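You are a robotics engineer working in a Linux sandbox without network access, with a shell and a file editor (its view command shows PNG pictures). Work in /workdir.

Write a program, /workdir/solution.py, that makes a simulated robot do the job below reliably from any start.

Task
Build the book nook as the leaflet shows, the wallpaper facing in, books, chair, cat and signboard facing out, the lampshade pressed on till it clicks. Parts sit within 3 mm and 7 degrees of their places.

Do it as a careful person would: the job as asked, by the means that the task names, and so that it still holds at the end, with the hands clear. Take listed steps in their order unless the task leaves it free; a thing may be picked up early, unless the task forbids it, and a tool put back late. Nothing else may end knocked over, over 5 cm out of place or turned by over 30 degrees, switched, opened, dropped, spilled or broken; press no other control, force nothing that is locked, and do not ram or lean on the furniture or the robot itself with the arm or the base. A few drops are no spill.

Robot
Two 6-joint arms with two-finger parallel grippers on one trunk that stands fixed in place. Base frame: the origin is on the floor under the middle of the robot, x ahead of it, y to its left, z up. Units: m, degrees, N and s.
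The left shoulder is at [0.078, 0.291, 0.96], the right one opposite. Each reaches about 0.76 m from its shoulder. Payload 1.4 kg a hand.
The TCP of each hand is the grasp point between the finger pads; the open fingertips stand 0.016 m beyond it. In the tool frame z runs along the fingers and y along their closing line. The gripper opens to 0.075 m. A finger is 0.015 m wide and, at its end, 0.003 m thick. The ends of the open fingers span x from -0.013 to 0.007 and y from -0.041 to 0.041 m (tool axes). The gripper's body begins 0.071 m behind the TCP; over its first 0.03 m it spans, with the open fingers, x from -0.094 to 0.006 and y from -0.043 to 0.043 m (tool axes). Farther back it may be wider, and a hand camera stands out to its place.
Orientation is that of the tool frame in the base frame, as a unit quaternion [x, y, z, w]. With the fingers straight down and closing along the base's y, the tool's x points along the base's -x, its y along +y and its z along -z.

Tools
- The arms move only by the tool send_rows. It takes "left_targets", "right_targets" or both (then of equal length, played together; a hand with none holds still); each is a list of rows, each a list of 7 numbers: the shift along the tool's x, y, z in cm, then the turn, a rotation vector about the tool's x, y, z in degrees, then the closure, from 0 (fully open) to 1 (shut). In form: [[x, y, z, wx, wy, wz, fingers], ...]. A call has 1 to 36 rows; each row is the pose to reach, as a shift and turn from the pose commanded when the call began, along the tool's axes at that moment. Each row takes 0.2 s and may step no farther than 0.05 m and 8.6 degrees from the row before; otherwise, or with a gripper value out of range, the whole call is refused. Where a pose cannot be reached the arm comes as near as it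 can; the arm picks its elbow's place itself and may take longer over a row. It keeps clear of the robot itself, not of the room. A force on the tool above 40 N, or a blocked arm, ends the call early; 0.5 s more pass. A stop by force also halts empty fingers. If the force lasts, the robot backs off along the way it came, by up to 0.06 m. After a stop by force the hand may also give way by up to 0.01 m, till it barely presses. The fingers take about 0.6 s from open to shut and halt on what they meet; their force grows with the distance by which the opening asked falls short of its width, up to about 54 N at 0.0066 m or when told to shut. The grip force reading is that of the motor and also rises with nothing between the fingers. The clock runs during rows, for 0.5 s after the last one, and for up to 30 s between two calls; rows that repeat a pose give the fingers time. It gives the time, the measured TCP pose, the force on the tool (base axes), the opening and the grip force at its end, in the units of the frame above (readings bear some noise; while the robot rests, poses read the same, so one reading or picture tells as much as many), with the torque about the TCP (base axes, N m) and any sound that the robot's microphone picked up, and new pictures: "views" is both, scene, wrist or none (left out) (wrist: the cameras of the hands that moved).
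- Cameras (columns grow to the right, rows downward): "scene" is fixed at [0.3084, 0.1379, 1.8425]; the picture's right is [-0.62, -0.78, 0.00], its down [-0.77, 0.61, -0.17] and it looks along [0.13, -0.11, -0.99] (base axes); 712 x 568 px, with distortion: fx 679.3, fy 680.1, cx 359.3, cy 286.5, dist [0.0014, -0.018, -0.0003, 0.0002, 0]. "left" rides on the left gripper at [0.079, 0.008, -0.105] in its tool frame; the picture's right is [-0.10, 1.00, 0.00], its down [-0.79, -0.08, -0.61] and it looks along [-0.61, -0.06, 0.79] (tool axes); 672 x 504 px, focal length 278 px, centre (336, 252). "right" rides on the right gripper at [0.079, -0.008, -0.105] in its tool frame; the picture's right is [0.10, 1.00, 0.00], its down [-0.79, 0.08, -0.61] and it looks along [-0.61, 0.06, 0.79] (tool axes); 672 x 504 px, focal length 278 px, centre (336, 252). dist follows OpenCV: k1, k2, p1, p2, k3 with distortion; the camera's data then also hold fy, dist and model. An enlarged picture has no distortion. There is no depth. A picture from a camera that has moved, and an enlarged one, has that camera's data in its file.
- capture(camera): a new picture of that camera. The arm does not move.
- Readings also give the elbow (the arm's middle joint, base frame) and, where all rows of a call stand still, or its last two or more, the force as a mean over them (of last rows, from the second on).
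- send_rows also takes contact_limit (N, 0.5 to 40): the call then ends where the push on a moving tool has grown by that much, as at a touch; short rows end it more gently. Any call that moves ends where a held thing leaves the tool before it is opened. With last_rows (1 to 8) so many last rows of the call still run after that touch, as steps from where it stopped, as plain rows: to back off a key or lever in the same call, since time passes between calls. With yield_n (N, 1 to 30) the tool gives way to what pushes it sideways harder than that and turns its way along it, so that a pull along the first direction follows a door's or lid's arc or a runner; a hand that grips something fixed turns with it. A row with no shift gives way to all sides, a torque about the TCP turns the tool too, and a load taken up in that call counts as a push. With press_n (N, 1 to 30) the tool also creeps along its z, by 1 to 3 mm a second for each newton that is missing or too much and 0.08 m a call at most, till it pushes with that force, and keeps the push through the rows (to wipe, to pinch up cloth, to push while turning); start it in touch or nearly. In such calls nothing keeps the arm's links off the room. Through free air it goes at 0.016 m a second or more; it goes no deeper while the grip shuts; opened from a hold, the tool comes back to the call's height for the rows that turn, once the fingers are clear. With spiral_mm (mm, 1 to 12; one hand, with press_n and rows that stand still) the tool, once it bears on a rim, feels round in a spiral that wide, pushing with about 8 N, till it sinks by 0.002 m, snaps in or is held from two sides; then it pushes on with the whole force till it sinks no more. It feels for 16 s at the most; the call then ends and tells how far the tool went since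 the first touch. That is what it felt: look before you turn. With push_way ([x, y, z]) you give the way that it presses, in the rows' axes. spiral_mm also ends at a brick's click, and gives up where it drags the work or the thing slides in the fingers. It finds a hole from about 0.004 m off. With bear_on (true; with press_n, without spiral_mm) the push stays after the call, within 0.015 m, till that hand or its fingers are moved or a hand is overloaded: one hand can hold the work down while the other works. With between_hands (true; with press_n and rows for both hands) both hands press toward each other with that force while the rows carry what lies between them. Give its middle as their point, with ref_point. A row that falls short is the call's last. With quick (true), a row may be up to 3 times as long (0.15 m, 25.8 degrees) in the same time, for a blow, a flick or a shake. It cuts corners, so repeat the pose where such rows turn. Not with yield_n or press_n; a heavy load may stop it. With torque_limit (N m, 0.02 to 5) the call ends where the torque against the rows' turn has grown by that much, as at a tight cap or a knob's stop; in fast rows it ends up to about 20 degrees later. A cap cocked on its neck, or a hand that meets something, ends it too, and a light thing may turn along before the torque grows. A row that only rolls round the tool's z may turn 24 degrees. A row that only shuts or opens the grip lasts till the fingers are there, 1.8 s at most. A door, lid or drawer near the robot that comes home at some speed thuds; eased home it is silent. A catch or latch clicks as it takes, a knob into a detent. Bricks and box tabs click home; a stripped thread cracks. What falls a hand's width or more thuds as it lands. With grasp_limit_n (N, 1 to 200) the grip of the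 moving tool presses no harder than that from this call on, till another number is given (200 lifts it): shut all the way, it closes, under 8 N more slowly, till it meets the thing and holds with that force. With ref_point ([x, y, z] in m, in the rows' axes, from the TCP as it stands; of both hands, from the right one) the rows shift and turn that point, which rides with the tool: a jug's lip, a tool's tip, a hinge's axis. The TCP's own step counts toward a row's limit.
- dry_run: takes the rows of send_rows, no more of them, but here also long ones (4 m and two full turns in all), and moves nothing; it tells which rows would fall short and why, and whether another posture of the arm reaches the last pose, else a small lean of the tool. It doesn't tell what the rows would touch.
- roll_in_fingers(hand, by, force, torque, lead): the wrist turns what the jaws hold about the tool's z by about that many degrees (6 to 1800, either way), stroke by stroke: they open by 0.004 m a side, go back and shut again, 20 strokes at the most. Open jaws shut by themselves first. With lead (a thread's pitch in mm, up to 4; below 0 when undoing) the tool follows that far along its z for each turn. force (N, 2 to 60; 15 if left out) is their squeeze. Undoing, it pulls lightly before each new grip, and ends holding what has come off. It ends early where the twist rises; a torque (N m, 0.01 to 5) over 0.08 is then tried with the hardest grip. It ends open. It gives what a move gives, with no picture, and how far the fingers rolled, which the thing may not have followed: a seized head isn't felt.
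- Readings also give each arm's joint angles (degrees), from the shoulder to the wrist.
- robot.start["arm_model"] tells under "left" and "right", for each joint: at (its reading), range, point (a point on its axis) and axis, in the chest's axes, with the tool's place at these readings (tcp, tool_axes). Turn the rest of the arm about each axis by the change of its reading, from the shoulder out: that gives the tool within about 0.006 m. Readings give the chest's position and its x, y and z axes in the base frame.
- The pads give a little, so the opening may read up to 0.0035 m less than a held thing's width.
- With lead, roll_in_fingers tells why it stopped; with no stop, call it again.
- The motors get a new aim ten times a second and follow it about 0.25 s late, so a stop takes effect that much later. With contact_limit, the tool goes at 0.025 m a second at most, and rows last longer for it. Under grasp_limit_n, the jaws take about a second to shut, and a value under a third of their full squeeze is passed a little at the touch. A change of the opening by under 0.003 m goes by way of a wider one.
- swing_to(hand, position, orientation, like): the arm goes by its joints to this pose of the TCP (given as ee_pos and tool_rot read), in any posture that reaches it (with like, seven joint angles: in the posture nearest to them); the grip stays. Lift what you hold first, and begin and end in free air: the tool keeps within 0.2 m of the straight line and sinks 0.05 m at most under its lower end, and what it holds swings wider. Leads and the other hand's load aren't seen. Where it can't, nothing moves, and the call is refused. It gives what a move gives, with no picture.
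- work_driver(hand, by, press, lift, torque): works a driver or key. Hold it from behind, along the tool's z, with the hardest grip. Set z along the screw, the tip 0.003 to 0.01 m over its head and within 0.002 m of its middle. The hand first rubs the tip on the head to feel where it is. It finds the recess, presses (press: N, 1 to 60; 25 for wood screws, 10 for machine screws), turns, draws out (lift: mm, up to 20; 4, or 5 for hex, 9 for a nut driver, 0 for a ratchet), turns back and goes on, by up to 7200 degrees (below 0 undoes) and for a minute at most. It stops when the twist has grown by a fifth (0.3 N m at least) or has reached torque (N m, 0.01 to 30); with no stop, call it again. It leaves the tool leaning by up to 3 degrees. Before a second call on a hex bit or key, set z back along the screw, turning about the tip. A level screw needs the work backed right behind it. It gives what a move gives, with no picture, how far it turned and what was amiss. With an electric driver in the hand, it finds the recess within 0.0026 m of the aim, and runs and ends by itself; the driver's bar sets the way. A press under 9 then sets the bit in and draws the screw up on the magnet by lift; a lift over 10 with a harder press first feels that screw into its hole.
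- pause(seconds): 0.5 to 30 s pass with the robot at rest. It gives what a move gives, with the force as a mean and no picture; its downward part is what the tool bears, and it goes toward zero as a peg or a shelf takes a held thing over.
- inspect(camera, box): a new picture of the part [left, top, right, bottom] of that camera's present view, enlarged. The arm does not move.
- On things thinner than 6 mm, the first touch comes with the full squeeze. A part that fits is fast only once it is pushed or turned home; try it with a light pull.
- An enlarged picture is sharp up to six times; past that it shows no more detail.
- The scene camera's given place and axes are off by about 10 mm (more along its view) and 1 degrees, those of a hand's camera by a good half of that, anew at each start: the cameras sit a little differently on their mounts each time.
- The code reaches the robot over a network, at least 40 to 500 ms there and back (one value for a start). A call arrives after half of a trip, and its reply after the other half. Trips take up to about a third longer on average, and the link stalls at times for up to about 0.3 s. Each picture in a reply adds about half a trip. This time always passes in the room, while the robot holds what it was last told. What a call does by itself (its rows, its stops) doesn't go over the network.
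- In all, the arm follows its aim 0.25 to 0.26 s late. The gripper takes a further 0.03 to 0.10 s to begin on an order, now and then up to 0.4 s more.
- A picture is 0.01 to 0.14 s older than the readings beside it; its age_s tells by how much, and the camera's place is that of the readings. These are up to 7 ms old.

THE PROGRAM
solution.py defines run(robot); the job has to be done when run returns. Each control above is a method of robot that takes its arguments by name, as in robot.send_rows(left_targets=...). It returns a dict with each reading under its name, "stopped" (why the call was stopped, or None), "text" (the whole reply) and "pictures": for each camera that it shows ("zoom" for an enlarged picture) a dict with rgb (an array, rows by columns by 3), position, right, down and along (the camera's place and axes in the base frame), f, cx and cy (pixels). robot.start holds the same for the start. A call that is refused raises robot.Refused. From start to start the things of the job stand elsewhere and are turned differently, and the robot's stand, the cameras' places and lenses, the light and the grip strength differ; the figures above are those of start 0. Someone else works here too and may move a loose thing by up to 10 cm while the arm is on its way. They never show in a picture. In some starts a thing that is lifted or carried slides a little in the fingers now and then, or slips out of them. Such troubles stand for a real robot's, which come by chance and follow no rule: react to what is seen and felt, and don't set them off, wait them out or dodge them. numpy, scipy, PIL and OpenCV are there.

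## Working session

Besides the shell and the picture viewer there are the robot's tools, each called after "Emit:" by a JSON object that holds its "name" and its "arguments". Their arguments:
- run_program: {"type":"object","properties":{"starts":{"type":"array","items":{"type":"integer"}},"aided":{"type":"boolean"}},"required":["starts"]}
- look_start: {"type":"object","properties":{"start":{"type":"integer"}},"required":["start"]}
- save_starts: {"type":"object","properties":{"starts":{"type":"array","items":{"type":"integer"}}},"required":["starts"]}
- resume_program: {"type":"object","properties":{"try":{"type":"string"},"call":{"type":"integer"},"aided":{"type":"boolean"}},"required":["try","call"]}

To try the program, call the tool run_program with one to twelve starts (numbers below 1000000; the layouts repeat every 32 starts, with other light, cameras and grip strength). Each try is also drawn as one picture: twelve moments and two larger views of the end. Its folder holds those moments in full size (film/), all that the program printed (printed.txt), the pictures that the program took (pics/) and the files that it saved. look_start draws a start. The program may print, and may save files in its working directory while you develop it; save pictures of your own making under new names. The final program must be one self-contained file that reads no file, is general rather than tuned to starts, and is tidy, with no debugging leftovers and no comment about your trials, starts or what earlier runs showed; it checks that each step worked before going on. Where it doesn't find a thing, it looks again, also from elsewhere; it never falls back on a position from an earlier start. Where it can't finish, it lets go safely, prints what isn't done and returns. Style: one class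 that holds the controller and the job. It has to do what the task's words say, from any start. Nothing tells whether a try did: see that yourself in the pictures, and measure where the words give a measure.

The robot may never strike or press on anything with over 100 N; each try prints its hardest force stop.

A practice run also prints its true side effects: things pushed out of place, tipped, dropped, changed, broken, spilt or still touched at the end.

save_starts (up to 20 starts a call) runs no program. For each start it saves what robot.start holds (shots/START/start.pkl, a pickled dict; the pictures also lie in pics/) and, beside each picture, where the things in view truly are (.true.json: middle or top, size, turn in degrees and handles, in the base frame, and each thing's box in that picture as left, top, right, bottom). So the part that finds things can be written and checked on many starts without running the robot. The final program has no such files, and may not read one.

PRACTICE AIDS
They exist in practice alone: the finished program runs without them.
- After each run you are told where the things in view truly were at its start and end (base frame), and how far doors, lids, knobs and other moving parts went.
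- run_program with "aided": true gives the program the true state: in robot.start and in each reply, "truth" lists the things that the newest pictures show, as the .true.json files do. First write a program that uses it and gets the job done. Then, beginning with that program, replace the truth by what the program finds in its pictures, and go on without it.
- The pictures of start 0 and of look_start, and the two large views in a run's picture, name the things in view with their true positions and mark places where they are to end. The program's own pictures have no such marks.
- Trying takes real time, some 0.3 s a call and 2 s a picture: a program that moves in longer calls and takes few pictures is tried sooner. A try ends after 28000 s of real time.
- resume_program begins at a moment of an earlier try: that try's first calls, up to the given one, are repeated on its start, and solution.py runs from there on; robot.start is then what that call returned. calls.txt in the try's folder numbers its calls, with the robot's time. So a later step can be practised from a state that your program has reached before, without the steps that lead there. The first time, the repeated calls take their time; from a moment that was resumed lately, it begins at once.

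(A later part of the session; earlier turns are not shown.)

```bash
cd /workdir; sed -n 1,540p src/job.py
```

```text
# ---------------------------------------------------------------- the job

SEARCH_ORDER = ["floor", "wall rack", "leaflet", "small rack", "back beam", "front beam", "armchair", "blue shelf",
                "green shelf", "red shelf", "table disc", "lampshade", "teapot", "footstool", "pot plant", "lamp stand",
                "table leg"]
MISTAKEN_TURNS = {"floor": 2, "wall rack": 4, "small rack": 2, "armchair": 4, "teapot": 12}
NEARBY = from_vectors(np.array(list(itertools.product((-4, -2, 0, 2, 4), (-4, -2, 0, 2, 4), (0,)))) * MM)
SLACK, PLAY = 5 * MM, np.array([0.5 * MM, 0.5 * MM, 0.2 * MM, 2.5 * RAD, 0.2 * RAD, 0.5 * RAD])
MOST_STEPS, MOST_TROUBLES, MOST_SLIDES, MOST_RIGHTINGS = 120, 8, 6, 5
SIDED = ("red shelf", "green shelf", "blue shelf", "armchair", "teapot")


class Trouble(Exception):
    """A step did not go as planned; perhaps a thing has to be searched for anew."""

    def __init__(self, text, lost=None):
        super().__init__(text)
        self.lost = lost


class BookNook:
    def __init__(self, robot):
        self.robot, self.belief, self.random = robot, Belief(), np.random.default_rng(0)
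        self.arms = [Arm(robot.start, side, self.belief) for side in ("left", "right")]
        self.scene = SceneCamera(robot.start, self.belief)
        self.things = {kind.name: Thing(kind, self.belief) for kind in kit()}
        self.floor, self.parts = self.things["floor"], list(self.things.values())[4:]
        self.rack, self.mat, self.unsure = self.things["wall rack"], None, set()
        self.site, self.home, self.berth, self.ready, self.leaving = None, None, None, False, False
        self.lost, self.ghosts, self.troubles, self.slides, self.rightings = set(), [], 0, 0, 0

    # ------------------------------------------------------------ driving the arms

    def send(self, arm, aims, closure=None):
        """Plays rows to these poses, which are given as the motors read them."""
        arm.closure = arm.closure if closure is None else closure
        for first in range(0, len(aims), 36):
            rows = [[*(to_vector(inv(arm.aim) @ aim) * ROW).tolist(), arm.closure] for aim in aims[first:first + 36]]
            reply = self.robot.send_rows(**{arm.side + "_targets": rows})
            arm.note(reply)
            arm.aim = aims[first + len(rows) - 1]
            halted = reply["stopped"] or "out of reach" in reply["text"] and "out of reach"
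            if halted:
                arm.aim, arm.adrift = arm.forward(arm.angles + arm.lag), True
            if arm.load and arm.gap < max(arm.held_gap - 3 * MM, 1.5 * MM):
                raise Trouble(f"the {arm.load.name} left the hand", arm.load)
            if halted:
                raise Trouble(f"the {arm.side} arm stopped: {halted}")

    def swing(self, arm, aim):
        arm.note(self.robot.swing_to(hand=arm.side, position=aim[:3, 3].tolist(),
                                     orientation=Rotation.from_matrix(aim[:3, :3]).as_quat().tolist()))
        arm.aim, arm.adrift = aim, False

    def play(self, arm, angles, closure=None):
        """Sends rows to these aims of the joints, with more rows where a step is too long."""
        rows, last = [], arm.aim
        for aim in map(arm.forward, np.clip(angles, arm.limits[0] + 0.5 * RAD, arm.limits[1] - 0.5 * RAD)):
            way = to_vector(inv(last) @ aim)
            count = math.ceil(max(np.linalg.norm(way[:3]) / 0.045, np.linalg.norm(way[3:]) / (8.3 * RAD), 1e-6))
            rows += [blend(last, aim, (k + 1) / count) for k in range(count)]
            last = aim
        self.send(arm, rows, closure)

    def go(self, arm, target, step=0.012):
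        """A straight move through free air to a true pose."""
        start, here = arm.angles, arm.pose
        way = to_vector(inv(here) @ target)
        shares = eased(2 + math.ceil(max(np.linalg.norm(way[:3]) / step, np.linalg.norm(way[3:]) / (4 * RAD))))
        angles = arm.motor_angles(np.array([blend(here, target, share) for share in np.r_[0, shares]]))
        self.play(arm, angles + arm.lead(angles[-1], start))
        arm.learn_lag(start)

    def follow(self, arm, states, closure=None):
        """Goes through free air along these states, one in each row."""
        angles = np.r_[[arm.angles], arm.motor_angles(poses_of(states))]
        before = angles[np.maximum(np.arange(len(angles)) - 2, 0)]
        self.play(arm, (angles + arm.lead(angles, before))[1:], closure)
        arm.learn_lag(before[-1])

    def press(self, arm, stations, point, step):
        """Goes through true poses, each with the force that a point, given in the tool's frame, is to bear down with."""
        poses, forces = [arm.pose], [0.0]
        for target, force in stations:
            here, felt = poses[-1], forces[-1]
            turned = np.linalg.norm(to_vector(inv(here) @ target)[3:])
            count = math.ceil(max(math.dist(apply(here, point), apply(target, point)) / step, 0.06 * turned / step,
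                                  abs(force - felt) / 3, 1))
            poses += [blend(here, target, (k + 1) / count) for k in range(count)]
            forces += [felt + (force - felt) * (k + 1) / count for k in range(count)]
        angles, deeper = (arm.motor_angles(shift(z=-depth) @ np.array(poses)) for depth in (0, 1.5 * MM))
        rows = np.arange(len(angles))
        ways = angles[np.maximum(rows, 2).clip(0, rows[-1])] - angles[np.maximum(rows - 2, 0)]
        ways += (deeper - angles) * np.greater(forces, 0)[:, None]
        self.play(arm, angles + arm.lead(ways, 0) + [arm.bend(q, -force * UP, point) for q, force in zip(angles, forces)])
        self.belief.fade(arm.side + " slop", np.full(6, 0.7), np.full(6, 0.12 * RAD))

    def relax(self, arm):
        """Takes back all push, so that the hand stays where it is when it lets go."""
        aim, slack = arm.solve(arm.aim)[0], arm.angles + arm.lag
        self.play(arm, [(aim + slack) / 2, slack])

    def set_gap(self, arm, gap):
        self.send(arm, [arm.aim], float(np.clip(1 - gap / OPEN, 0, 1)))

    # ------------------------------------------------------------ seeing

    def bodies(self, without=()):
        return [thing.body for thing in self.things.values() if thing.known and thing not in without] + [ROBOT_STAND]

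    def with_load(self, thing):
        return [thing] + [part for part in self.parts if part.parent is thing]

    def free_arms(self):
        return [arm for arm in self.arms if not arm.load]

    def obstacles(self, arm):
        """All that a hand must keep clear of on its way. An arm that holds something fences off its whole side."""
        return self.bodies([arm.load]) + self.ghosts + [other.fence for other in self.arms if other is not arm and other.load]

    def hands(self):
        return [body for arm in self.arms for body in arm.bodies]

    def picture(self, eye, points=None, rim=12):
        """A new view, enlarged to these points."""
        eye.lens.pose, low, high = eye.camera, np.zeros(2), eye.lens.size
        if points is not None:
            pixels = eye.lens.project(points)
            low, high = np.maximum(pixels.min(0) - rim, 0), np.minimum(pixels.max(0) + rim, eye.lens.size)
        half = np.clip(((high - low) / eye.lens.size).max(), 1 / 5, 1) * eye.lens.size / 2
        middle = np.clip((low + high) / 2, half, eye.lens.size - half)
        reply = self.robot.inspect(camera=eye.side, box=[int(v) for v in np.r_[middle - half, middle + half]])
        picture = reply["pictures"]["zoom"]
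        if eye in self.arms:
            eye.locate(View(picture).given @ inv(eye.mount))
        if eye.balance is None:
            eye.balance = mat_balance(picture["rgb"])
        return View(picture, eye.camera, eye.balance)

    def expected(self, eye, thing):
        """Derivative and covariance of a thing's pose as this camera sees it."""
        _, slope = self.belief.linear(lambda: inv(eye.camera) @ thing.pose, eye.eye_keys + thing.keys)
        return slope, self.belief.variance(slope) + np.diag(spread(0.1, 0.1, 0.05, 0.05) ** 2)

    def outline(self, eye, *things):
        """Points that a picture must take in to show these things wherever they may be."""
        points = []
        for thing in things:
            slack = 2.5 * np.sqrt(np.diag(self.expected(eye, thing)[1])[:3].max()) + 2 * MM
            middle = (thing.shape.low + thing.shape.high) / 2
            points.append(apply(thing.pose, thing.shape.corners + slack * np.sign(thing.shape.corners - middle)))
        return np.concatenate(points)

    def fit(self, eye, view, thing, more=np.zeros(6)):
        """Lays a thing onto a view, within what is known of its place and this much more."""
        view.pose, group = eye.camera, self.with_load(thing)
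        prior = self.expected(eye, thing)[1] + as_root(more) @ as_root(more).T
        bodies = [one.body for one in group]
        fit = Fit(view, bodies, prior, in_line(view.eye, bodies, self.bodies(group) + self.hands()) + [BACKDROP])
        return fit.search(int(np.clip(3 * blur_of(view, bodies, prior), 6, 90)))

    def colour(self, view, thing, motion):
        """How well the colours in a view agree with a thing after this motion; at most 0.6."""
        group = self.with_load(thing)
        colours = Colours(view, in_line(view.eye, [thing.body], self.bodies(group) + self.hands()))
        return min(colours.scores([Body(one.shape, motion @ one.pose) for one in group], count=250)[0][0], 0.6)

    def accept(self, eye, view, thing, fit):
        self.belief.learn(self.expected(eye, thing)[0], *with_model_error(fit, view.eye, thing.body))

    def see(self, eye, view, thing, *wider, enough=0.6):
        """Finds a thing in a view and learns from it. If it is not where expected, the wider spreads are tried.

        Walls that stand on it are found first, since they may lean in their slots.
        """
        for wall in self.with_load(thing)[1:]:
            if wall.name.endswith("wall"):
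                self.see(eye, view, wall, PLAY, enough=0.75)
        best, used = self.fit(eye, view, thing), np.zeros(6)
        for more in wider:
            if best.support < 0.8:
                fit = self.fit(eye, view, thing, more)
                if fit.support > best.support + 0.08:
                    best, used = fit, more
        if best.count < 25 or best.support < enough and (
                best.support < enough - 0.3 or best.support + self.colour(view, thing, best.motion) < enough + 0.2):
            return False
        thing.loosen(used)
        self.accept(eye, view, thing, best)
        return True

    def bearing(self, eye, thing, at):
        """What the colours in a view tell of a thing's pose: its direction and, roughly, its turn."""
        sight, size = unit(apply(inv(at), eye.camera[:3, 3])), np.ptp(thing.shape.corners, axis=0).max()
        information = np.zeros((6, 6))
        information[:3, :3] = (np.eye(3) - np.outer(sight, sight)) / (2 * MM + 0.02 * size) ** 2
        information[5, 5] = 1 / (2 * RAD + 5 * MM / size) ** 2
        return information

    def assume(self, eye, thing, at):
        """Takes a thing to stand on the table where this camera seems to show it."""
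        thing.put(None, at, spread(100, 0.3, 0.05, 30 if thing.kind.symmetry else 0.05))
        self.belief.learn(self.expected(eye, thing)[0], self.bearing(eye, thing, at), np.zeros(6))

    def recognise(self, eye, view, thing, at):
        """How well a view shows a thing near this pose, in the best of the turns that look alike, and its pose there."""
        count, found = MISTAKEN_TURNS.get(thing.name, 1), []
        for k in range(count):
            self.assume(eye, thing, at @ turn(2, 2 * math.pi * k / count))
            fit = self.fit(eye, view, thing)
            there = fit.motion @ thing.pose
            place = view.on_level(view.project(there[:3, 3]), at[2, 3])
            merit = (fit.count > 25) * (fit.support + self.colour(view, thing, fit.motion))
            found.append((merit, upright(*place, yaw_of(there))))
        thing.local = None
        return max(found, key=lambda entry: entry[0])

    def find(self, thing, eye, view):
        """Searches a whole view for a loose thing by its colours, and makes sure of it in enlarged views."""
        thing.local, view.pose = None, eye.camera
        group = [Body(one.shape, np.eye(4) if one is thing else one.relative) for one in self.with_load(thing)]
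        colours, tried = Colours(view, self.bodies() + self.hands()), []
        for score, at in colours.search(group, thing.kind.symmetry, self.mat)[:3]:
            if score > 0.2 and not any(merit > 1.15 for merit, *_ in tried):
                self.assume(eye, thing, at)
                zoom = self.picture(eye, self.outline(eye, *self.with_load(thing)))
                tried.append((*self.recognise(eye, zoom, thing, at), zoom))
        merit, at, zoom = max(tried, key=lambda entry: entry[0], default=(0, None, None))
        if merit > 0.85:
            self.assume(eye, thing, at)
            self.see(eye, zoom, thing, enough=0.3)
            self.unsure |= {thing.name} & set(SIDED)
        return thing.known

    def survey(self):
        """Finds with the fixed camera all that it shows."""
        view = self.picture(self.scene)
        self.mat = outline_of_mat(view)
        for thing in self.things.values():
            thing.local = None
        for name, (rack, x, y) in RACKED.items():
            self.things[name].put(self.things[rack], shift(x * MM, y * MM), spread(0.4, 0.2, 0.5, 0.3))
        for name in SEARCH_ORDER:
            self.find(self.things[name], self.scene, view)

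    def see_fingers(self, arm):
        """Finds where the hand's camera truly sits from the open fingers in its picture."""
        body = arm.bodies[0]
        view = self.picture(arm, apply(body.pose, grid((-10, 10), (-55, 55), (-35, 28), pitch=200)))
        slope = self.belief.linear(lambda: inv(arm.camera) @ arm.pose, arm.eye_keys)[1]
        fit = Fit(view, [body], self.belief.variance(slope) + np.diag(spread(0.3, 0.3, 0.1, 0.1) ** 2)).search(60)
        if fit.support > 0.6:
            weaken = np.linalg.inv(np.eye(6) + fit.evidence @ np.diag(spread(0.5, 0.5, 1.5, 1.5) ** 2))
            self.belief.learn(slope, weaken @ fit.evidence, weaken @ (fit.evidence + fit.prior) @ fit.vector)
        return fit.support > 0.6

    def viewpoints(self, arm, middle, ground):
        """Poses near a point that the empty hand can take at ease, well above this height."""
        states = np.r_[middle[:2], ground, math.atan2(*(middle - arm.base)[1::-1]), 0] + self.random.uniform(
            (-0.3, -0.28, 0.04, -1.9, -0.3), (0.15, 0.28, 0.2, 1.9, 0.8), (6000, 5))
        poses = poses_of(states)
        _, joints, stretch = arm.solve(poses)
        poses = poses[(joints > 8 * RAD) & (stretch > 15 * MM) & (states[:, 0] > 0.25)][:900]
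        return poses[Room(self.obstacles(arm), ground).clearance(poses, self.hand_cloud(arm, OPEN)) > 0.025]

    def shown(self, arm, poses, points, room):
< truncated lines 269-310 >
...rt.pose, (0, 0, high[2] / 2)), Room(self.bodies([part]))
        faces, options = apply(part.pose, [(0, low[1], high[2] / 2), (0, high[1], high[2] / 2)]), []
        for arm in self.free_arms():
            poses = self.viewpoints(arm, middle, TABLE_Z + 0.03)
            sight = (poses @ arm.mount)[:, :3, 3] - middle
            facing = unit(sight) @ part.pose[:3, 1]
            shown = self.shown(arm, poses, faces, room)[np.arange(len(poses)), np.int32(facing > 0)]
            merit = shown * np.minimum(np.abs(facing), 0.6) / np.maximum(np.linalg.norm(sight, axis=1), 0.17)
            options += [(merit[k], arm, poses[k]) for k in np.argsort(-merit)[:3] if merit[k]]
        for _, arm, target in sorted(options, key=lambda option: -option[0]):
            if self.way(arm, state_of(target, arm), OPEN) is not None:
                self.travel(arm, target, OPEN)
                return arm
        return None

    def examine(self, part):
        """Tells from close by which way a part faces."""
        arm = self.face(part)
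        if not arm:
            raise Trouble(f"the {part.name} cannot be seen from close by", part)
        view = self.picture(arm, self.outline(arm, part), 25)
        merit, at = self.recognise(arm, view, part, part.pose)
        self.assume(arm, part, at)
        if merit < 0.75:
            raise Trouble(f"the {part.name} is not where it was", part)
        self.see(arm, view, part, enough=0.3)
        if part.name.endswith("shelf") and not books_in_front(view, part.pose):
            self.assume(arm, part, part.pose @ turn(2, math.pi))
            self.see(arm, view, part, enough=0.3)
        self.unsure.discard(part.name)

    def review(self):
        """Makes sure with the fixed camera that the loose things stand where they are believed to, or finds them anew."""
        self.park(*self.arms)
        view = self.picture(self.scene)
        loose = [thing for thing in self.things.values() if not thing.parent and not thing.seated]
        for thing in [thing for thing in loose if thing.known]:
            group = self.with_load(thing)
            score, seen = Colours(view, self.bodies(group) + self.hands()).scores([one.body for one in group], NEARBY)
            if thing in self.lost or seen.mean() > 0.5 and score.max() < 0.22:
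                self.ghosts += [one.body for one in group]
                thing.local = None
        self.lost = set()
        missing = [thing for thing in map(self.things.get, SEARCH_ORDER) if not thing.known]
        self.explore([thing for thing in missing if not self.find(thing, self.scene, view)], view)
        self.ghosts = [body for body in self.ghosts if not self.things[body.name].known]

    def explore(self, missing, view):
        """Searches with the hands' cameras, first where the fixed camera does not see."""
        if not missing:
            return
        spots = np.stack(np.meshgrid(np.arange(0.25, 0.8, 0.04), np.arange(-0.6, 0.75, 0.04), TABLE_Z + 0.01), -1).reshape(-1, 3)
        room = Room(self.bodies())
        spots = spots[(inside(self.mat, spots) > -0.03) & room.in_sight(spots + UP, spots)]
        seen = view.inside(view.project(spots), 10) & (cast(view.eye, unit(spots - view.eye), self.bodies() + self.hands())[0] == np.inf)
        wanted = np.where(seen, 0.05, 1.0)
        options = [(arm, self.viewpoints(arm, arm.base + (0.45, 0, 0), TABLE_Z + 0.12)[:150]) for arm in self.free_arms()]
        shown = [self.shown(arm, poses, spots, room) & (np.linalg.norm(spots - poses[:, None, :3, 3], axis=2) < 0.38)
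                 for arm, poses in options]
        for _ in range(8):
            side = int(np.argmax([(some @ wanted).max() for some in shown]))
            (arm, poses), k = options[side], np.argmax(shown[side] @ wanted)
            wanted[shown[side][k]] *= 0.02
            self.travel(arm, poses[k], OPEN)
            view = self.picture(arm)
            missing = [thing for thing in missing if not self.find(thing, arm, view)]
            if not missing:
                return

    def get_to_know(self):
        """Finds all things, and the errors of the arms and cameras."""
        for arm in self.arms:
            self.swing(arm, tool_pose(arm.base + (0.22, arm.base[1] / 3, 0.06), arm.base[1], 0.1))
            self.follow(arm, paced(np.array([state_of(arm.pose, arm), arm.rest]), Room([]), finger_cloud(OPEN)), closure=0.0)
        for _ in range(3):
            self.survey()
            if self.floor.known:
                before = inv(self.scene.camera) @ self.floor.pose
                learnt = all([self.calibrate(arm) for arm in self.arms])
                self.park(*self.arms)
                view = self.picture(self.scene, self.outline(self.scene, self.floor))
                fit = self.fit(self.scene, view, self.floor, spread(3, 0, 0, 1))
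                after = fit.motion @ self.floor.pose
                moved = view.project(apply(after, self.floor.shape.corners)) - view.project(
                    apply(self.scene.camera @ before, self.floor.shape.corners))
                if learnt and fit.support > 0.6 and np.abs(moved).max() < 5:
                    self.mat = outline_of_mat(self.picture(self.scene))
                    return self.review()
            for eye in self.arms + [self.scene]:
                eye.forget()
        raise Trouble("the floor plate cannot be seen well enough")

    # ------------------------------------------------------------ planning

    def seat(self, part):
        """Where a part belongs: its place on the floor plate, shifted with the parts that carry it."""
        under = [self.things[name] for name in part.kind.on]
        shifts = [apply(one.relative @ inv(one.kind.seat), (*one.kind.seat[:2, 3], part.kind.seat[2, 3])) - one.kind.seat[:3, 3]
                  for one in under if one.seated]
        return self.floor.pose @ shift(*np.mean(shifts or [np.zeros(3)], 0)[:2]) @ part.kind.seat

    def nook(self, part, site):
        """The nook as it will stand at this site when a part's turn comes."""
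        return [Body(self.floor.shape, site)] + [Body(one.shape, site @ (one.relative if one.seated else one.kind.seat))
                                                 for one in self.parts[:self.parts.index(part)]]

    def outlook(self, part, site):
        """All that will stand about when a part's turn comes."""
        return self.nook(part, site) + self.bodies([self.floor] + self.parts[:self.parts.index(part) + 1])

    def hold_costs(self, part, at, others, taking=True, reach=True):
        """For each arm and each hold, how hard it is to take the part at this pose or to put it there."""
        kind, tools = part.kind, at @ part.kind.holds
        costs = np.where(kind.square | taking, kind.costs / 2 + (kind.skews + part.mishaps) * taking, np.inf)
        if reach:
            costs += [reach_costs(arm, at, kind.holds, LIFT if taking else kind.way_in) for arm in self.arms]
        some = np.isfinite(costs).any(0)
        gaps = np.minimum(kind.spans[some] + 2 * (SLACK if taking else SLACK - MM), OPEN)
        costs[:, some] += room_costs(self.arms[0], tools[some], gaps, others, Body(part.shape, at))[0]
        return costs

    def take_cost(self, part):
        return self.hold_costs(part, part.pose, self.bodies([part])).min()

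    def transfer(self, part, at, skewed=False):
        """The cost, the arm and the hold of the best way to take a part from where it is to this pose."""
        kind, others = part.kind, self.bodies([part])
        costs = self.hold_costs(part, part.pose, others) + np.where(kind.square | skewed, 0, np.inf)
        costs += kind.by_family(self.hold_costs(part, at, others, False))[:, kind.families]
        side, k = np.unravel_index(np.argmin(costs), costs.shape)
        return costs[side, k], self.arms[side], k

    def reach_table(self, kind, places, some, path=LIFT):
        """For each arm, each of these places of a part and some of its holds, the cost of reaching it."""
        costs = np.full((2, len(places), len(kind.holds)), np.inf, np.float32)
        for first in range(0, len(places), 100):
            batch = slice(first, first + 100)
            costs[:, batch, some] = [reach_costs(arm, places[batch, None], kind.holds[some], path) for arm in self.arms]
        return costs

    def slide_costs(self, handle, goals, others):
        """For each arm, goal and hold, how hard it is to slide a thing there. A skewed hold squares it as the fingers shut."""
        kind = handle.kind
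        there = kind.by_family(self.reach_table(kind, goals, kind.square))[..., kind.families]
        return self.hold_costs(handle, handle.pose, others)[:, None] + there

    def lane(self, board, goal):
        """The floor plate or a rack at some places on its way to this pose."""
        return [Body(board.shape, blend(board.pose, goal, share)) for share in np.linspace(0, 1, 6)]

    def in_lane(self, site):
        """The things that are in the way if the floor plate is slid to this site."""
        outlines = [footprint(body) for body in self.lane(self.floor, site)]
        return [thing for thing in self.things.values() if thing is not self.floor and not thing.parent
                for outline in [footprint(thing.body)] if math.dist(outline.mean(0), site[:2, 3]) < 0.45
                and any(distance_between(outline, one) < margin * MM for one, margin in zip(outlines[1:], (5, 7, 7, 7, 14)))]

    def berths(self, homeward, others):
        """The wall rack's pose and those to which it can be slid among these bodies, or back to its place; and the costs."""
        rack, handle, steps = self.rack, self.things["clock wall"], range(-36, 37, 12)
        if homeward:
            berths = around(self.home, steps, steps, range(-24, 25, 8))
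            berths = berths[np.linalg.norm(berths[:, :2, 3] - self.home[:2, 3], axis=1) < 39 * MM]
        else:
            berths = around(rack.pose, range(-120, 61, 20), range(-90, 240, 30), range(-105, 106, 15))
        room = Room([body for body in others if body.name not in [one.name for one in self.with_load(rack)]])
        least = min(4 * MM, room.clearance(rack.pose[None], rack.kind.cloud)[0])
        on_mat = inside(self.mat, corners_at(berths, rack.shape)).min(1) > -10 * MM
        ways = np.array([to_vector(inv(rack.pose) @ berth) for berth in berths[on_mat]]).reshape(-1, 6)
        ways = ways[drag_costs(ways) < np.inf]
        for share in np.linspace(1, 0, 8, endpoint=False):
            ways = ways[room.clearance(rack.pose @ from_vectors(share * ways), rack.kind.cloud) >= least]
        ways = np.r_[np.zeros((1, 6)), ways]
        berths = rack.pose @ from_vectors(ways)
        grasps = self.slide_costs(handle, berths @ handle.relative, [body for body in others if body.name != handle.name]).min((0, 2))
        costs = DETOUR + grasps + drag_costs(ways) + np.linalg.norm(ways * (10, 10, 0, 0, 0, 1.5), axis=1)
        costs[0] = 5 * DETOUR if homeward and is_off(rack.pose, self.home, 44, 26) else 0
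        return berths[costs < np.inf], costs[costs < np.inf]

    def wall_costs(self, wall, berths, puts):
        """For each site and each berth of the rack, how hard it is to reach a wall with a hold that will do for its seat."""
        kind = wall.kind
        takes = kind.by_family(self.reach_table(kind, berths @ wall.relative, slice(None)) + kind.costs / 2 + kind.skews)
        return np.minimum([(takes + put[:, None]).min((0, 2)) for put in puts.swapaxes(0, 1)], 10 * DETOUR)

    def choose_site(self):
        """Where to build, so that each part can be taken to its seat with reach to spare and few things have to be moved."""
        here, kind = self.floor.pose, self.floor.kind
        sites = around(upright(0, 0, here[2, 3], yaw_of(here)), range(370, 520, 20), range(-80, 190, 25),
                       (0, -12, 12, -28, 28, -45, 45, -65, 65, -90, 90))
        sites = np.r_[[here], sites[inside(self.mat, corners_at(sites, kind.shape)).min(1) > -3 * MM]]
        slides = self.slide_costs(self.floor, sites, self.bodies([self.floor]))
        totals = 5 + slides.min((0, 2)) + [np.linalg.norm(to_vector(inv(here) @ site) * (10, 10, 0, 0, 0, 2)) for site in sites]
        totals[0], puts, rough = 0, {}, {}
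        small, (window, picture, clock) = (self.with_load(self.things[rack])[1:] for rack in ("small rack", "wall rack"))

        def cost(part, takes, some=slice(None)):
            takes = np.minimum(part.kind.by_family(takes), np.inf if part.name in RACKED else DETOUR)
            return np.minimum((takes[:, None] + puts[part][:, some]).min((0, 2)), 10 * DETOUR)

        def among_all(part, site):
            """What a plate costs to take from the small rack, with the nook standing at this site."""
            gone = self.in_lane(site) + self.with_load(self.rack) + [self.floor] + self.parts[:self.parts.index(part) + 1]
            return self.hold_costs(part, part.pose, self.nook(part, site) + self.bodies(gone))

        for part in self.parts:
            kind = part.kind
            puts[part] = kind.by_family(2 * self.reach_table(kind, shift(10 * MM) @ sites @ kind.seat, kind.coarse, kind.way_in)
                                        + self.hold_costs(part, here @ kind.seat, self.nook(part, here), False, False)[:, None])
            if part.parent is not self.rack:
                rough[part] = cost(part, self.hold_costs(part, part.pose, self.bodies([part, self.floor] + self.with_load(self.rack))))
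        for walls in ((window, picture), (clock,)):
            berths, costs = self.berths(clock in walls, self.bodies([self.floor] + self.parts[:self.parts.index(window)]))
            rough[walls[0]] = (costs + sum(self.wall_costs(wall, berths, puts[wall]) for wall in walls)).min(1)
        return sites[cheapest(
            totals + sum(rough.values()),
            lambda k: sum(0.7 * DETOUR if thing in self.parts else np.inf for thing in self.in_lane(sites[k]) if k),
            lambda k: sum(cost(part, among_all(part, sites[k]), [k])[0] - rough[part][k] for part in small),
            lambda k: sum(max(self.choose_berth(wall, sites[k], 2)[0] - rough[wall][k], 0) for wall in (window, clock)))]

    def choose_berth(self, first, site, tries=8):
        """The cost and the pose to slide the wall rack to, so that this part can be had, and the walls that come next."""
        *walls, clock = self.with_load(self.rack)[1:]
        walls, inverse = [clock] if first is clock else walls, inv(self.rack.pose)
        berths, costs = self.berths(first is clock, self.outlook(first, site) + [first.body] if first in walls else self.bodies())
        puts = {wall: wall.kind.by_family(self.hold_costs(wall, site @ wall.kind.seat, self.nook(wall, site), False))
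                for wall in walls}

        def exact(part, k):
            motions = {one.name: berths[k] @ inverse for one in self.with_load(self.rack)}
            *others, body = [Body(body.shape, motions.get(body.name, np.eye(4)) @ body.pose)
```

```bash
cd /workdir; sed -n 541,1061p src/job.py
```

```text
                             for body in (self.outlook(part, site) if part in walls else self.bodies([part])) + [part.body]]
            takes = self.hold_costs(part, body.pose, others) + np.where(part.kind.square | bool(k or part is not clock), 0, np.inf)
            return min((part.kind.by_family(takes) + puts.get(part, 0)).min(), 10 * DETOUR if part is first else 5 * DETOUR)

        rough = costs + (first in walls) * sum(self.wall_costs(wall, berths, puts[wall][:, None])[0] for wall in walls)
        order, tried = list(np.argsort(rough)), []
        while order and len(tried) < tries:
            k = order[0]
            tried.append((costs[k] + sum(exact(part, k) for part in (walls if first in walls else [first])), berths[k]))
            order = [i for i in order[1:] if rough[i] < min(cost for cost, _ in tried)
                     and (not i * k or is_off(berths[i], berths[k], 45, 25))]
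        return min(tried, key=lambda entry: entry[0])

    def spots(self, part):
        """Free places on the table for a part, with a cost for those that are far, tight or before a far part."""
        kind, yaws = part.kind, np.arange(0, 360 / part.kind.symmetry, 30) if part.kind.symmetry else [0]
        spots = np.array([upright(x, y, TABLE_Z - kind.shape.low[2], yaw * RAD) for x in np.arange(0.28, 0.64, 0.03)
                          for y in np.arange(-0.5, 0.72, 0.03) for yaw in yaws])
        spots = spots[inside(self.mat, corners_at(spots, kind.shape)).min(1) > 12 * MM]
        kept_free = self.lane(self.floor, self.site) + self.lane(self.rack, self.home) + self.lane(self.rack, self.berth)
        free = Room(self.bodies([part]) + kept_free).clearance(spots, kind.cloud * (1, 1, 0))
        spots, free = spots[free > 17 * MM], free[free > 17 * MM]
        costs = 2 * np.linalg.norm(spots[:, :3, 3] - part.pose[:3, 3], axis=1) + 40 * (MARGINS[-1] - free)
        for one, arm in itertools.product(self.parts, self.arms):
            if one is not part and not one.parent and one.known and 0.56 < math.dist(one.pose[:2, 3], arm.base[:2]) < 0.72:
                out = unit(one.pose[:2, 3] - arm.base[:2])
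                along, across = ((one.pose[:2, 3] - spots[:, :2, 3]) @ np.c_[out, out[::-1] * (1, -1)]).T
                costs += 3 * ((along > 0) & (along < 0.19) & (np.abs(across) < 0.06 + kind.shape.high[0]))
        return spots, costs

    def choose_spot(self, part):
        """The cost and the pose of a spot to which a part can be taken now, and from there to its seat later."""
        kind, (spots, extra) = part.kind, self.spots(part)
        now, later = self.bodies([part]), self.outlook(part, self.site)
        takes = kind.by_family(self.hold_costs(part, part.pose, now))
        puts = kind.by_family(self.hold_costs(part, self.site @ kind.seat, later, False))

        def total(first, second):
            return (takes[:, None] + first).min((0, 2)) + (puts[:, None] + second).min((0, 2))

        table = kind.by_family(self.reach_table(kind, spots, kind.coarse))
        rough, best = total(table, table) + extra, (np.inf, None)
        for k in np.argsort(rough)[:40]:
            if rough[k] + 1 < best[0]:
                first, second = (kind.by_family(self.hold_costs(part, spots[k], others, False))[:, None] for others in (now, later))
                best = min(best, (total(first, second)[0] + extra[k], spots[k]), key=lambda entry: entry[0])
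        return best

    def easiest(self, arm, places, extra=0.0):
        """The number of the place at which the held part, as it lies in the hand, is easiest to put."""
        tools = places @ inv(arm.load.relative)
        costs = reach_costs(arm, places, inv(arm.load.relative)) + extra
        some = np.argsort(costs)[:60]
        gaps = np.full(len(some), round(arm.gap + 2 * SLACK - MM, 3))
        return some[np.argmin(costs[some] + np.minimum(room_costs(arm, tools[some], gaps, self.bodies([arm.load]))[0], 20))]

    # ------------------------------------------------------------ moving

    def hand_cloud(self, arm, gap):
        cloud = [finger_cloud(round(gap, 3)), palm_cloud(round(gap, 3))]
        if arm.load:
            cloud.append(apply(arm.load.relative, arm.load.kind.cloud))
        return np.concatenate(cloud)

    def push(self, arm, thing, stations, point=(0, 0, 0), step=0.003):
        """Takes a held thing through poses, pressing down on each with a force at a point of the thing."""
        self.press(arm, [(at @ inv(thing.relative), force) for at, force in stations], apply(thing.relative, point), step)

    def travel(self, arm, target, gap=None):
        """Takes the hand and its load to a pose in free air; the other arm makes room, unless it holds something."""
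        self.park(*[other for other in self.free_arms() if other is not arm])
        self.move(arm, state_of(target, arm), gap)

    def way(self, arm, goal, gap):
        cloud = self.hand_cloud(arm, max(gap or 0, arm.gap))
        return find_way(arm, Room(self.obstacles(arm), TABLE_Z), cloud, state_of(arm.pose, arm), goal)

    def move(self, arm, goal, gap=None):
        if arm.adrift:
            self.swing(arm, arm.forward(arm.angles + arm.lag))
        way = self.way(arm, goal, gap)
        if way is None:
            raise Trouble(f"there is no free way for the {arm.side} hand")
        self.follow(arm, way, None if gap is None else 1 - gap / OPEN)

    def park(self, *arms):
        for arm in arms:
            if not arm.parked:
                self.move(arm, arm.rest)

    # ------------------------------------------------------------ handling

    def glance(self, arm, thing, *wider):
        """Finds a thing anew from close by, and first the rack or floor plate on which it stands."""
        view = self.picture(arm, self.outline(arm, thing), 90 if thing.parent else 40)
        if thing.parent:
            self.see(arm, view, thing.parent, *wider)
        return self.see(arm, view, thing, *([PLAY] if thing.parent else wider))

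    def sight(self, arm, thing):
        if not self.glance(arm, thing, spread(5, 0, 0, 4 * bool((thing.parent or thing).kind.symmetry))):
            raise Trouble(f"the {thing.name} is not where it was", thing.parent or thing)

    def see_held(self, arm, view, part):
        """Finds a part in the fingers, where it may have slid. Of a wall, which shows edge-on, only the give can be told."""
        turning = bool(part.kind.symmetry)
        if part.name.endswith("wall"):
            part.loosen(part.in_grip(0.05, 0.15, 0.05, 0.25, 0.08, 0.25))
            return self.see(arm, view, part, part.in_grip(0.1, 0.6, 0.1, 1.2, 0.1, 1.2))
        part.loosen(spread(0.1, 0.1, 0.2, 0.1 * turning))
        return self.see(arm, view, part, spread(2.5, 2.5, 6, 3 * turning))

    def look(self, arm, part):
        """Finds the part in the hand, the board under it and what it is to stand on, all in one view."""
        view = self.picture(arm, self.outline(arm, part), 90)
        board = self.things[RACKED[part.name][0]] if self.leaving else self.floor
        if not self.see(arm, view, board, spread(4, 0, 0, 2), spread(20, 0, 0, 6)):
            raise Trouble(f"the {board.name} is not where it was", board)
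        for name in part.kind.on:
            self.see(arm, view, self.things[name], PLAY)
        return self.see_held(arm, view, part)

    def watch(self, part):
        """Has the other hand find out from before or behind how a part lies in the fingers."""
        other = self.face(part)
        if other:
            view = self.picture(other, self.outline(other, part, self.floor), 25)
            self.see(other, view, self.floor, spread(4, 0, 0, 2))
            part.loosen(part.in_grip(1.5, 0.2, 1.5, 0.3, 2, 0.3))
            self.see(other, view, part, part.in_grip(6, 0.5, 6, 1, 12, 1), enough=0.5)
            self.park(other)

    def rise(self, tool, thing):
        """How far the hand must go up from a pose in which it holds a thing for the fingers to clear it."""
        return max(apply(thing.pose, thing.shape.corners)[:, 2].max() - apply(tool, FINGER_END)[:, 2].min(), 0) + 13 * MM

    def take(self, arm, thing, k):
        """Grips a thing with one of its holds."""
        kind, grip, hold, side = thing.kind, thing.kind.grips[k], thing.kind.holds[k], self.arms.index(arm)
        planned, narrow = thing.pose @ hold, min(kind.spans[k] + 2 * SLACK, OPEN)
        free = room_costs(arm, planned[None], np.array([narrow]), self.bodies([thing]))[1][0]
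        thing.mishaps[side, k] += 1
        self.travel(arm, shift(z=self.rise(planned, thing)) @ planned, min(narrow + np.clip(free - 4 * MM, 0, 8 * MM), OPEN))
        self.sight(arm, thing)
        if math.dist(planned[:3, 3], (thing.pose @ hold)[:3, 3]) > 8 * MM:
            raise Trouble(f"the {thing.name} has moved")
        self.go(arm, thing.pose @ hold)
        self.glance(arm, thing)
        if math.dist(arm.pose[:3, 3], (thing.pose @ hold)[:3, 3]) > 2 * MM:
            self.go(arm, thing.pose @ hold)
        if thing is self.floor:
            self.press(arm, [(thing.pose @ hold, 2)], TIP, 0.003)
        self.set_gap(arm, 0)
        if not max(grip.width - 5 * MM, 1.5 * MM) < arm.gap < max(grip.width, kind.spans[k]) + 4 * MM:
            self.set_gap(arm, narrow)
            self.go(arm, shift(z=self.rise(arm.pose, thing)) @ arm.pose)
            raise Trouble(f"the fingers missed the {thing.name}")
        arm.load, arm.held_gap, arm.snapped, thing.seated, thing.mishaps[:] = thing, min(arm.gap, grip.width), False, False, 0
        thing.hand_over(arm)
        self.square_up(arm, thing, grip)

    def square_up(self, arm, thing, grip):
        """Allows for the fingers having centred and turned a thing. A skewed hand may have turned it only partly."""
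        axis = np.cross(thing.relative[:3, :3] @ turn(2, grip.heading * RAD)[:3, 1], (0, 1, 0))
        point, before = apply(thing.relative, grip.point), thing.local
        thing.loosen(thing.in_grip(0.4 + abs(grip.skew) / 12, 0.8, 0.4, 0.9, 0.5 if thing.name in RACKED else 1.1,
                                   0.9 + abs(grip.skew) / 17))
        options = [shift(point[0], 0, point[2]) @ from_vector(np.r_[0, 0, 0, share * math.asin(np.linalg.norm(axis)) * unit(axis)])
                   @ shift(*-point) @ before for share in np.linspace(1, 0, 1 + abs(grip.skew) // 6)]
        view, supports = self.picture(arm, self.outline(arm, thing), 60) if grip.skew else None, []
        for thing.local in options:
            supports.append(view and self.fit(arm, view, thing).support)
        thing.local = options[np.argmax(supports)]

    def lift(self, arm, part):
        self.go(arm, shift(z=24 * MM) @ arm.pose)
        self.see_held(arm, self.picture(arm, self.outline(arm, part), 20), part)

    def let_go(self, arm, parent):
        """Opens the hand without a jolt and takes it up and clear."""
        thing, arm.load = arm.load, None
        thing.hand_over(parent)
        self.set_gap(arm, arm.gap + 2 * SLACK)
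        self.go(arm, shift(z=self.rise(arm.pose, thing)) @ arm.pose)

    def set_down(self, arm, spots, costs):
        """Stands the held part on the table, at the best of these spots."""
        part = arm.load
        spots = (spots[:, None] @ part.kind.turns).reshape(-1, 4, 4)
        spot = spots[self.easiest(arm, spots, np.repeat(costs, len(part.kind.turns)))]
        self.travel(arm, shift(z=20 * MM) @ spot @ inv(part.relative))
        self.see_held(arm, self.picture(arm, self.outline(arm, part), 20), part)
        self.push(arm, part, [(spot, 0), (spot, 1.5)], step=0.005)
        self.relax(arm)
        self.let_go(arm, None)
        part.settle()
        self.sight(arm, part)

    def hindrance(self, part):
        """A loose part that had better be moved before this one is taken, if there is one."""
        near = [one for one in self.parts if one is not part and not one.parent
                and math.dist(one.pose[:3, 3], part.pose[:3, 3]) < 0.25]
        fixed = self.bodies([part] + near)
        costs = self.hold_costs(part, part.pose, fixed)
        some = np.isfinite(costs)
        extras = np.array([self.hold_costs(part, part.pose, fixed + [one.body])[some] - costs[some] for one in near])
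        if extras.size:
            extras = extras[:, np.argmin(costs[some] + np.minimum(extras, 4).sum(0))]
            options = [(self.take_cost(one), k) for k, one in enumerate(near) if extras[k] > 4]
            return near[min(options)[1]] if options else None

    def bring_out(self, part, waiting=()):
        """Takes a part to a handy spot; or first one of the parts that hinder that."""
        other = self.take_cost(part) > DETOUR and self.hindrance(part)
        if other and other not in waiting:
            return self.bring_out(other, [*waiting, part])
        self.stow(part, self.choose_spot(part)[1])

    def stow(self, part, spot):
        if spot is None:
            raise Trouble(f"the {part.name} is out of reach")
        _, arm, k = self.transfer(part, spot, skewed=True)
        self.take(arm, part, k)
        self.lift(arm, part)
        angles = np.array([0, -13, 13, -26, 26])
        self.set_down(arm, around(spot, [0], [0], angles), np.abs(angles) / 13)

    def slide(self, board, handle, goal):
        """Slides the floor plate or a rack over the table, holding it by a handle that stands on it."""
        costs = self.slide_costs(handle, [goal @ inv(board.pose)] @ handle.pose, self.bodies([handle]))[:, 0]
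        side, k = np.unravel_index(np.argmin(costs), costs.shape)
        if costs[side, k] == np.inf:
            raise Trouble(f"the {board.name} is out of reach")
        arm, place = self.arms[side], handle.relative
        self.take(arm, handle, k)
        if handle is not board:
            board.put(arm, handle.relative @ inv(place), spread(2, 1, 1, 1))
        try:
            self.drag(arm, board, goal)
        finally:
            board.hand_over(None)
            if handle is not board:
                handle.put(board, place, spread(0.4, 0.2, 1, 0.3))
            board.settle()
            self.let_go(arm, None if handle is board else board)
        self.sight(arm, board)

    def drag(self, arm, board, goal):
        """Draws a held board to a pose in stages, as long as its handle stays upright."""
        start, way = board.pose, to_vector(inv(board.pose) @ goal)
        stages = math.ceil(max(np.linalg.norm(way[:3]) / 0.045, abs(way[5]) / (18 * RAD), 1))
        for stage in range(1, stages + 3):
            self.push(arm, board, [(board.pose, 1), (blend(start, goal, min(stage / stages, 1)), 1)], step=0.006)
            self.relax(arm)
            board.loosen(spread(2, 1, 1.5, 2))
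            view = self.picture(arm, self.outline(arm, board, arm.load))
            if not all(self.see(arm, view, thing, spread(15, 0, 4, 8)) for thing in dict.fromkeys((board, arm.load))):
                return
            if not is_off(board.pose, goal, 5, 3) or tilt_of(arm.load.pose) > 5 * RAD:
                return

    # ------------------------------------------------------------ mounting

    def above(self, arm, place, height):
        """The held part's pose at a height on its way down to a place."""
        return arm.descent(place @ inv(arm.load.relative), place[:3, 3])(height) @ place

    def line_up(self, arm, part, place, height):
        """Brings the held part to a height above a place, coming down anew until it is close enough."""
        for attempt in range(3):
            if attempt:
                self.go(arm, self.above(arm, place(), height + 12 * MM) @ inv(part.relative))
            self.go(arm, self.above(arm, place(), height) @ inv(part.relative), 0.007)
            self.look(arm, part)
            miss = part.pose[:3, 3] - place()[:3, 3]
            if np.linalg.norm(miss[:2]) < 1.8 * MM and miss[2] > height - 3 * MM:
                return

    def onto_pegs(self, arm, part, seat):
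        """Lowers a part over its pegs."""
        self.line_up(arm, part, seat, (PEG + 5) * MM)
        self.push(arm, part, [(self.above(arm, seat(), (PEG + 1.5) * MM), 0), (seat(), 0), (seat(), 3)])

    def into_slots(self, arm, part, seat):
        """Sets a plate down aslant just short of its slots, draws it across till it drops in, and rights it."""
        def at(*where):
            return seat() @ slanted(part.kind.outward, *where)

        self.line_up(arm, part, lambda: at(-1.6, TAB, 6), 5 * MM)
        self.push(arm, part, [(self.above(arm, at(-1.6, TAB, 6), 1.5 * MM), 0), (at(-1.6, 7, 6), 0.5), (at(3, 6, 6), 1),
                              (at(5, 5, 6, 2), 1), (at(6, 5, 6, -2), 1), (at(4, 3, 3, 2), 1.5), (at(2, 1, 0, -1), 2),
                              (at(0, 0, -0.5), 4), (at(0, 0, 0), 4)], (0, 0, -TAB * MM), 1.2 * MM)

    def onto_tabs(self, arm, part, seat):
        """Draws the low end of a slanting beam inward over one wall's tab, and then the other end over the other's.

        Outward the walls tip along with the beam. The one that leans more comes first, and is righted on the way.
        """
        wall = max(map(self.things.get, part.kind.on), key=lambda wall: wall.leaning)
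        side, out = np.sign(apply(inv(seat()), wall.pose[:3, 3])[0]), max(wall.leaning, 0) / MM

        def at(inward, height, slant):
            tab = apply(inv(seat()) @ wall.pose, (0, -wall.leaning, WALL * MM))[0]
            return seat() @ shift(tab - side * inward * MM, 0, height * MM) @ turn(1, side * slant * RAD) @ shift(-side * 75 * MM)

        self.line_up(arm, part, lambda: at(-out - 3, 8, 4), 5 * MM)
        self.push(arm, part, [(at(-out - 3, 5, 4), 1), (at(5, 4, 4), 1.5), (at(3, 2, 3), 1.5)], (side * 75 * MM, 0, 0), 1.2 * MM)
        for _ in range(3):
            self.push(arm, part, [(at(3, 2, 3.5), 0.5), (at(3, 2, 1), 1.5), (at(-6, 2, 0), 2), (at(2, 0, 0), 3), (at(0, 0, 0), 4)],
                      (-side * 25 * MM, 0, 0), 0.8 * MM)
            first, second = apply(inv(seat()) @ part.pose, [(side * 75 * MM, 0, 0), (-side * 75 * MM, 0, 0)])[:, 2]
            if first > 6 * MM or second < 4 * MM:
                return

    def click(self, arm, part):
        """Presses the lampshade harder and harder till it clicks."""
        seat = part.pose
        for force in (8, 12, 16, 20):
            if not arm.snapped:
                self.push(arm, part, [(seat, force)])
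        self.relax(arm)

    def insert(self, arm, part, seat):
        """Works the held part into a seat, trying again a little aside; tells whether it has gone in."""
        beam, wall = part.name.endswith("beam"), part.name.endswith("wall")
        turned = part.kind.turns[self.easiest(arm, seat() @ part.kind.turns)]
        way = self.into_slots if part.name in RACKED else self.onto_tabs if beam else self.onto_pegs
        before = shift(y=13 * MM * wall) @ turned
        self.travel(arm, self.above(arm, seat() @ before, part.kind.depth + 17 * MM) @ inv(part.relative))
        seen = self.look(arm, part)
        for attempt, offset in enumerate((0, 0, 0, 1.5, -1.5, 0, 3, -3)):
            if (attempt in (2, 5) or not attempt and not seen) and not self.leaving:
                self.watch(part)
            aside = shift(*offset * MM * unit(arm.pose[:3, int(beam)] * (1, 1, 0)))
            way(arm, part, lambda: aside @ seat() @ turned)
            self.relax(arm)
            self.floor.loosen(spread(0.4, 0, 0, 0.2))
            self.look(arm, part)
            height = apply(inv(seat()), part.pose[:3, 3])[2]
            if part.name == "lampshade" and height < 3.7 * MM:
                self.click(arm, part)
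            if arm.snapped if part.name == "lampshade" else height < (2.5 * MM if beam else 0.45 * part.kind.depth):
                return True
            self.go(arm, shift(z=16 * MM) @ arm.pose)
        self.go(arm, self.above(arm, seat() @ before, part.kind.depth + 17 * MM) @ inv(part.relative))
        return False

    def mount(self, arm, part):
        """Sets the held part into its seat and lets go of it."""
        if not (arm.snapped and part.name == "lampshade" or self.insert(arm, part, lambda: self.seat(part))):
            raise Trouble(f"the {part.name} does not go into its seat")
        self.let_go(arm, self.floor)
        self.approve(arm, part)

    def put_back(self, arm, part):
        """Returns a plate, which cannot stand on the table, to its slots in the rack."""
        rack, x, y = RACKED[part.name]
        self.leaving = True
        if not self.insert(arm, part, lambda: self.things[rack].pose @ shift(x * MM, y * MM)):
            raise Trouble(f"the {part.name} does not go into its rack")
        self.let_go(arm, self.things[rack])

    def right(self, wall):
        """Pushes the top of the leaning window wall upright with one finger; the other passes before the back beam."""
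        kind, gap = wall.kind, 0.06
        tools = self.seat(wall) @ shift(y=(PLY / 2 + 1.2) * MM - gap / 2, z=4 * MM) @ kind.holds
        back = shift(*self.seat(wall)[:3, 1] * (wall.leaning + 4 * MM))
        costs = room_costs(self.arms[0], back @ tools, np.full(len(tools), gap), self.bodies([wall]))[0]
        costs = costs + kind.costs + [reach_costs(arm, back, tools) for arm in self.arms]
        side, k = np.unravel_index(np.argmin(costs), costs.shape)
        self.rightings += 1
        if costs[side, k] < np.inf:
            arm, hold = self.arms[side], inv(self.seat(wall)) @ tools[k]
            self.travel(arm, shift(z=self.rise(tools[k], wall) + 9 * MM) @ back @ tools[k], gap)
            self.sight(arm, wall)
            for place in (back, np.eye(4), back, shift(z=self.rise(tools[k], wall) + 9 * MM) @ back):
                self.go(arm, place @ self.seat(wall) @ hold, 0.004)
            wall.loosen(PLAY)
            self.sight(arm, wall)

    def approve(self, arm, part):
        """Checks that a part has stayed in its seat, if need be in a second view from elsewhere."""
        free, fast = bool(part.kind.symmetry), arm.snapped and part.name == "lampshade"
        turned = min(part.kind.turns, key=lambda T: abs(yaw_of(inv(part.pose) @ self.seat(part) @ T)))
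        for again in (False, True):
            part.put(self.floor, inv(self.floor.pose) @ self.seat(part) @ turned, spread(0.5, 0.15, 0.5, 0.8 * free + 0.05))
            arm = again and self.face(part) or arm
            view = self.picture(arm, self.outline(arm, part), 90)
            self.see(arm, view, self.floor, spread(4, 0, 0, 2))
            seen = self.see(arm, view, part, spread(3, 3, 5, 5 * free), enough=0.5)
            miss = to_vector(inv(self.floor.pose @ part.kind.seat @ turned) @ part.pose)
            part.seated = fast or seen and np.linalg.norm(miss[:3]) < 2.5 * MM and np.linalg.norm(miss[3:5 + free]) < 5 * RAD
            if part.seated:
                self.troubles = 0
                return
        raise Trouble(f"the {part.name} is not in its seat", None if seen else part)

    # ------------------------------------------------------------ the order of work

    def prepare(self):
        """One step toward having the floor plate in easy reach and all parts where they can be had later."""
        if self.site is None:
            self.home = self.rack.pose
            self.site = self.choose_site()
            self.berth = self.choose_berth(self.things["window wall"], self.site)[1]
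        if is_off(self.floor.pose, self.site, 12, 6):
            options = [(*self.choose_spot(thing), thing) for thing in self.in_lane(self.site) if thing in self.parts]
            if not options:
                return self.slide(self.floor, self.floor, self.site)
            cost, spot, part = min(options, key=lambda option: option[0])
            if cost == np.inf:
                raise Trouble("there is no room for the floor plate")
            return self.stow(part, spot)
        for part in self.parts:
            if not part.parent and self.hold_costs(part, part.pose, self.outlook(part, self.floor.pose)).min() > DETOUR:
                if self.take_cost(part) < DETOUR or self.hindrance(part):
                    return self.bring_out(part)
                if self.shift_rack(part):
                    return None
        self.ready = True

    def shift_rack(self, part):
        """Slides the wall rack if that makes this part easier to have, and tells whether it did."""
        if self.slides == MOST_SLIDES:
            return False
        berth = self.choose_berth(part, self.site, 8 if part.parent else 25)[1]
        if not is_off(self.rack.pose, berth, 8, 5):
            return False
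        self.slides += 1
        self.slide(self.rack, self.things["clock wall"], berth)
        return True

    def askew(self):
        wall = self.things["window wall"]
        return wall.seated and wall.leaning > 3.5 * MM and self.rightings < MOST_RIGHTINGS

    def step(self):
        """Does the next thing that has to be done."""
        part = next((part for part in self.parts if not part.seated), None)
        for one in [self.floor] + self.parts:
            if not one.known:
                raise Trouble(f"the {one.name} cannot be found")
        for arm in self.arms:
            if arm.load:
                keep_on = arm.load is part and self.ready and (part.name in RACKED or self.troubles % 3 or arm.snapped)
                return self.mount(arm, part) if keep_on else self.set_down(arm, *self.spots(arm.load))
        if self.askew():
            return self.right(self.things["window wall"])
        if self.unsure:
            return self.examine(self.things[min(self.unsure)])
        if not self.ready:
            return self.prepare()
        self.site = self.floor.pose
        cost, arm, k = self.transfer(part, self.seat(part))
        astray = part.name == "clock wall" and is_off(self.rack.pose, self.home, 44, 26)
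        if part.parent is self.rack and (astray or cost > DETOUR) and self.shift_rack(part):
            return None
        if cost > DETOUR + 2 and not part.parent:
            if self.take_cost(part) > DETOUR and self.hindrance(part):
                return self.bring_out(part)
            detour, spot = self.choose_spot(part)
            if detour + 3 < cost:
                return self.stow(part, spot)
        if cost == np.inf:
            raise Trouble(f"the {part.name} is out of reach")
        self.take(arm, part, k)
        self.lift(arm, part)
        self.mount(arm, part)

    def recover(self):
        """Backs off after a trouble and finds out how things stand."""
        for thing in self.lost:
            thing.hand_over(None)
        for arm in self.arms:
            arm.load = None if arm.load in self.lost else arm.load
            if not arm.parked:
                self.go(arm, shift(z=20 * MM) @ arm.pose)
        self.review()

    def work(self):
        """Goes on step by step till all parts sit, or till troubles keep coming with no headway."""
        troubled = False
        for _ in range(MOST_STEPS):
            if self.troubles > MOST_TROUBLES or all(part.seated for part in self.parts) and not self.askew():
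                return
            try:
                if troubled:
                    self.recover()
                troubled = False
                self.step()
            except (Trouble, self.robot.Refused) as trouble:
                print("Trouble:", trouble)
                self.troubles, troubled = self.troubles + 1, True
                self.lost |= {getattr(trouble, "lost", None)} - {None}

    def finish(self):
        """Sets down what a hand still holds, takes both hands clear and tells how far the job has got."""
        for arm in self.arms:
            try:
                arm.load = None if arm.load in self.lost else arm.load
                if arm.load and arm.load.name in RACKED:
                    self.put_back(arm, arm.load)
                elif arm.load:
                    self.set_down(arm, *self.spots(arm.load))
                self.park(arm)
            except (Trouble, self.robot.Refused) as trouble:
                print("Trouble:", trouble)
        left = [part.name for part in self.parts if not part.seated]
        print(f"Not done: {', '.join(left)}." if left else "The book nook is built.")

    def build(self):
        try:
            self.get_to_know()
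            self.work()
        except (Trouble, self.robot.Refused) as trouble:
            print("Trouble:", trouble)
        self.finish()


def run(robot):
    BookNook(robot).build()
```

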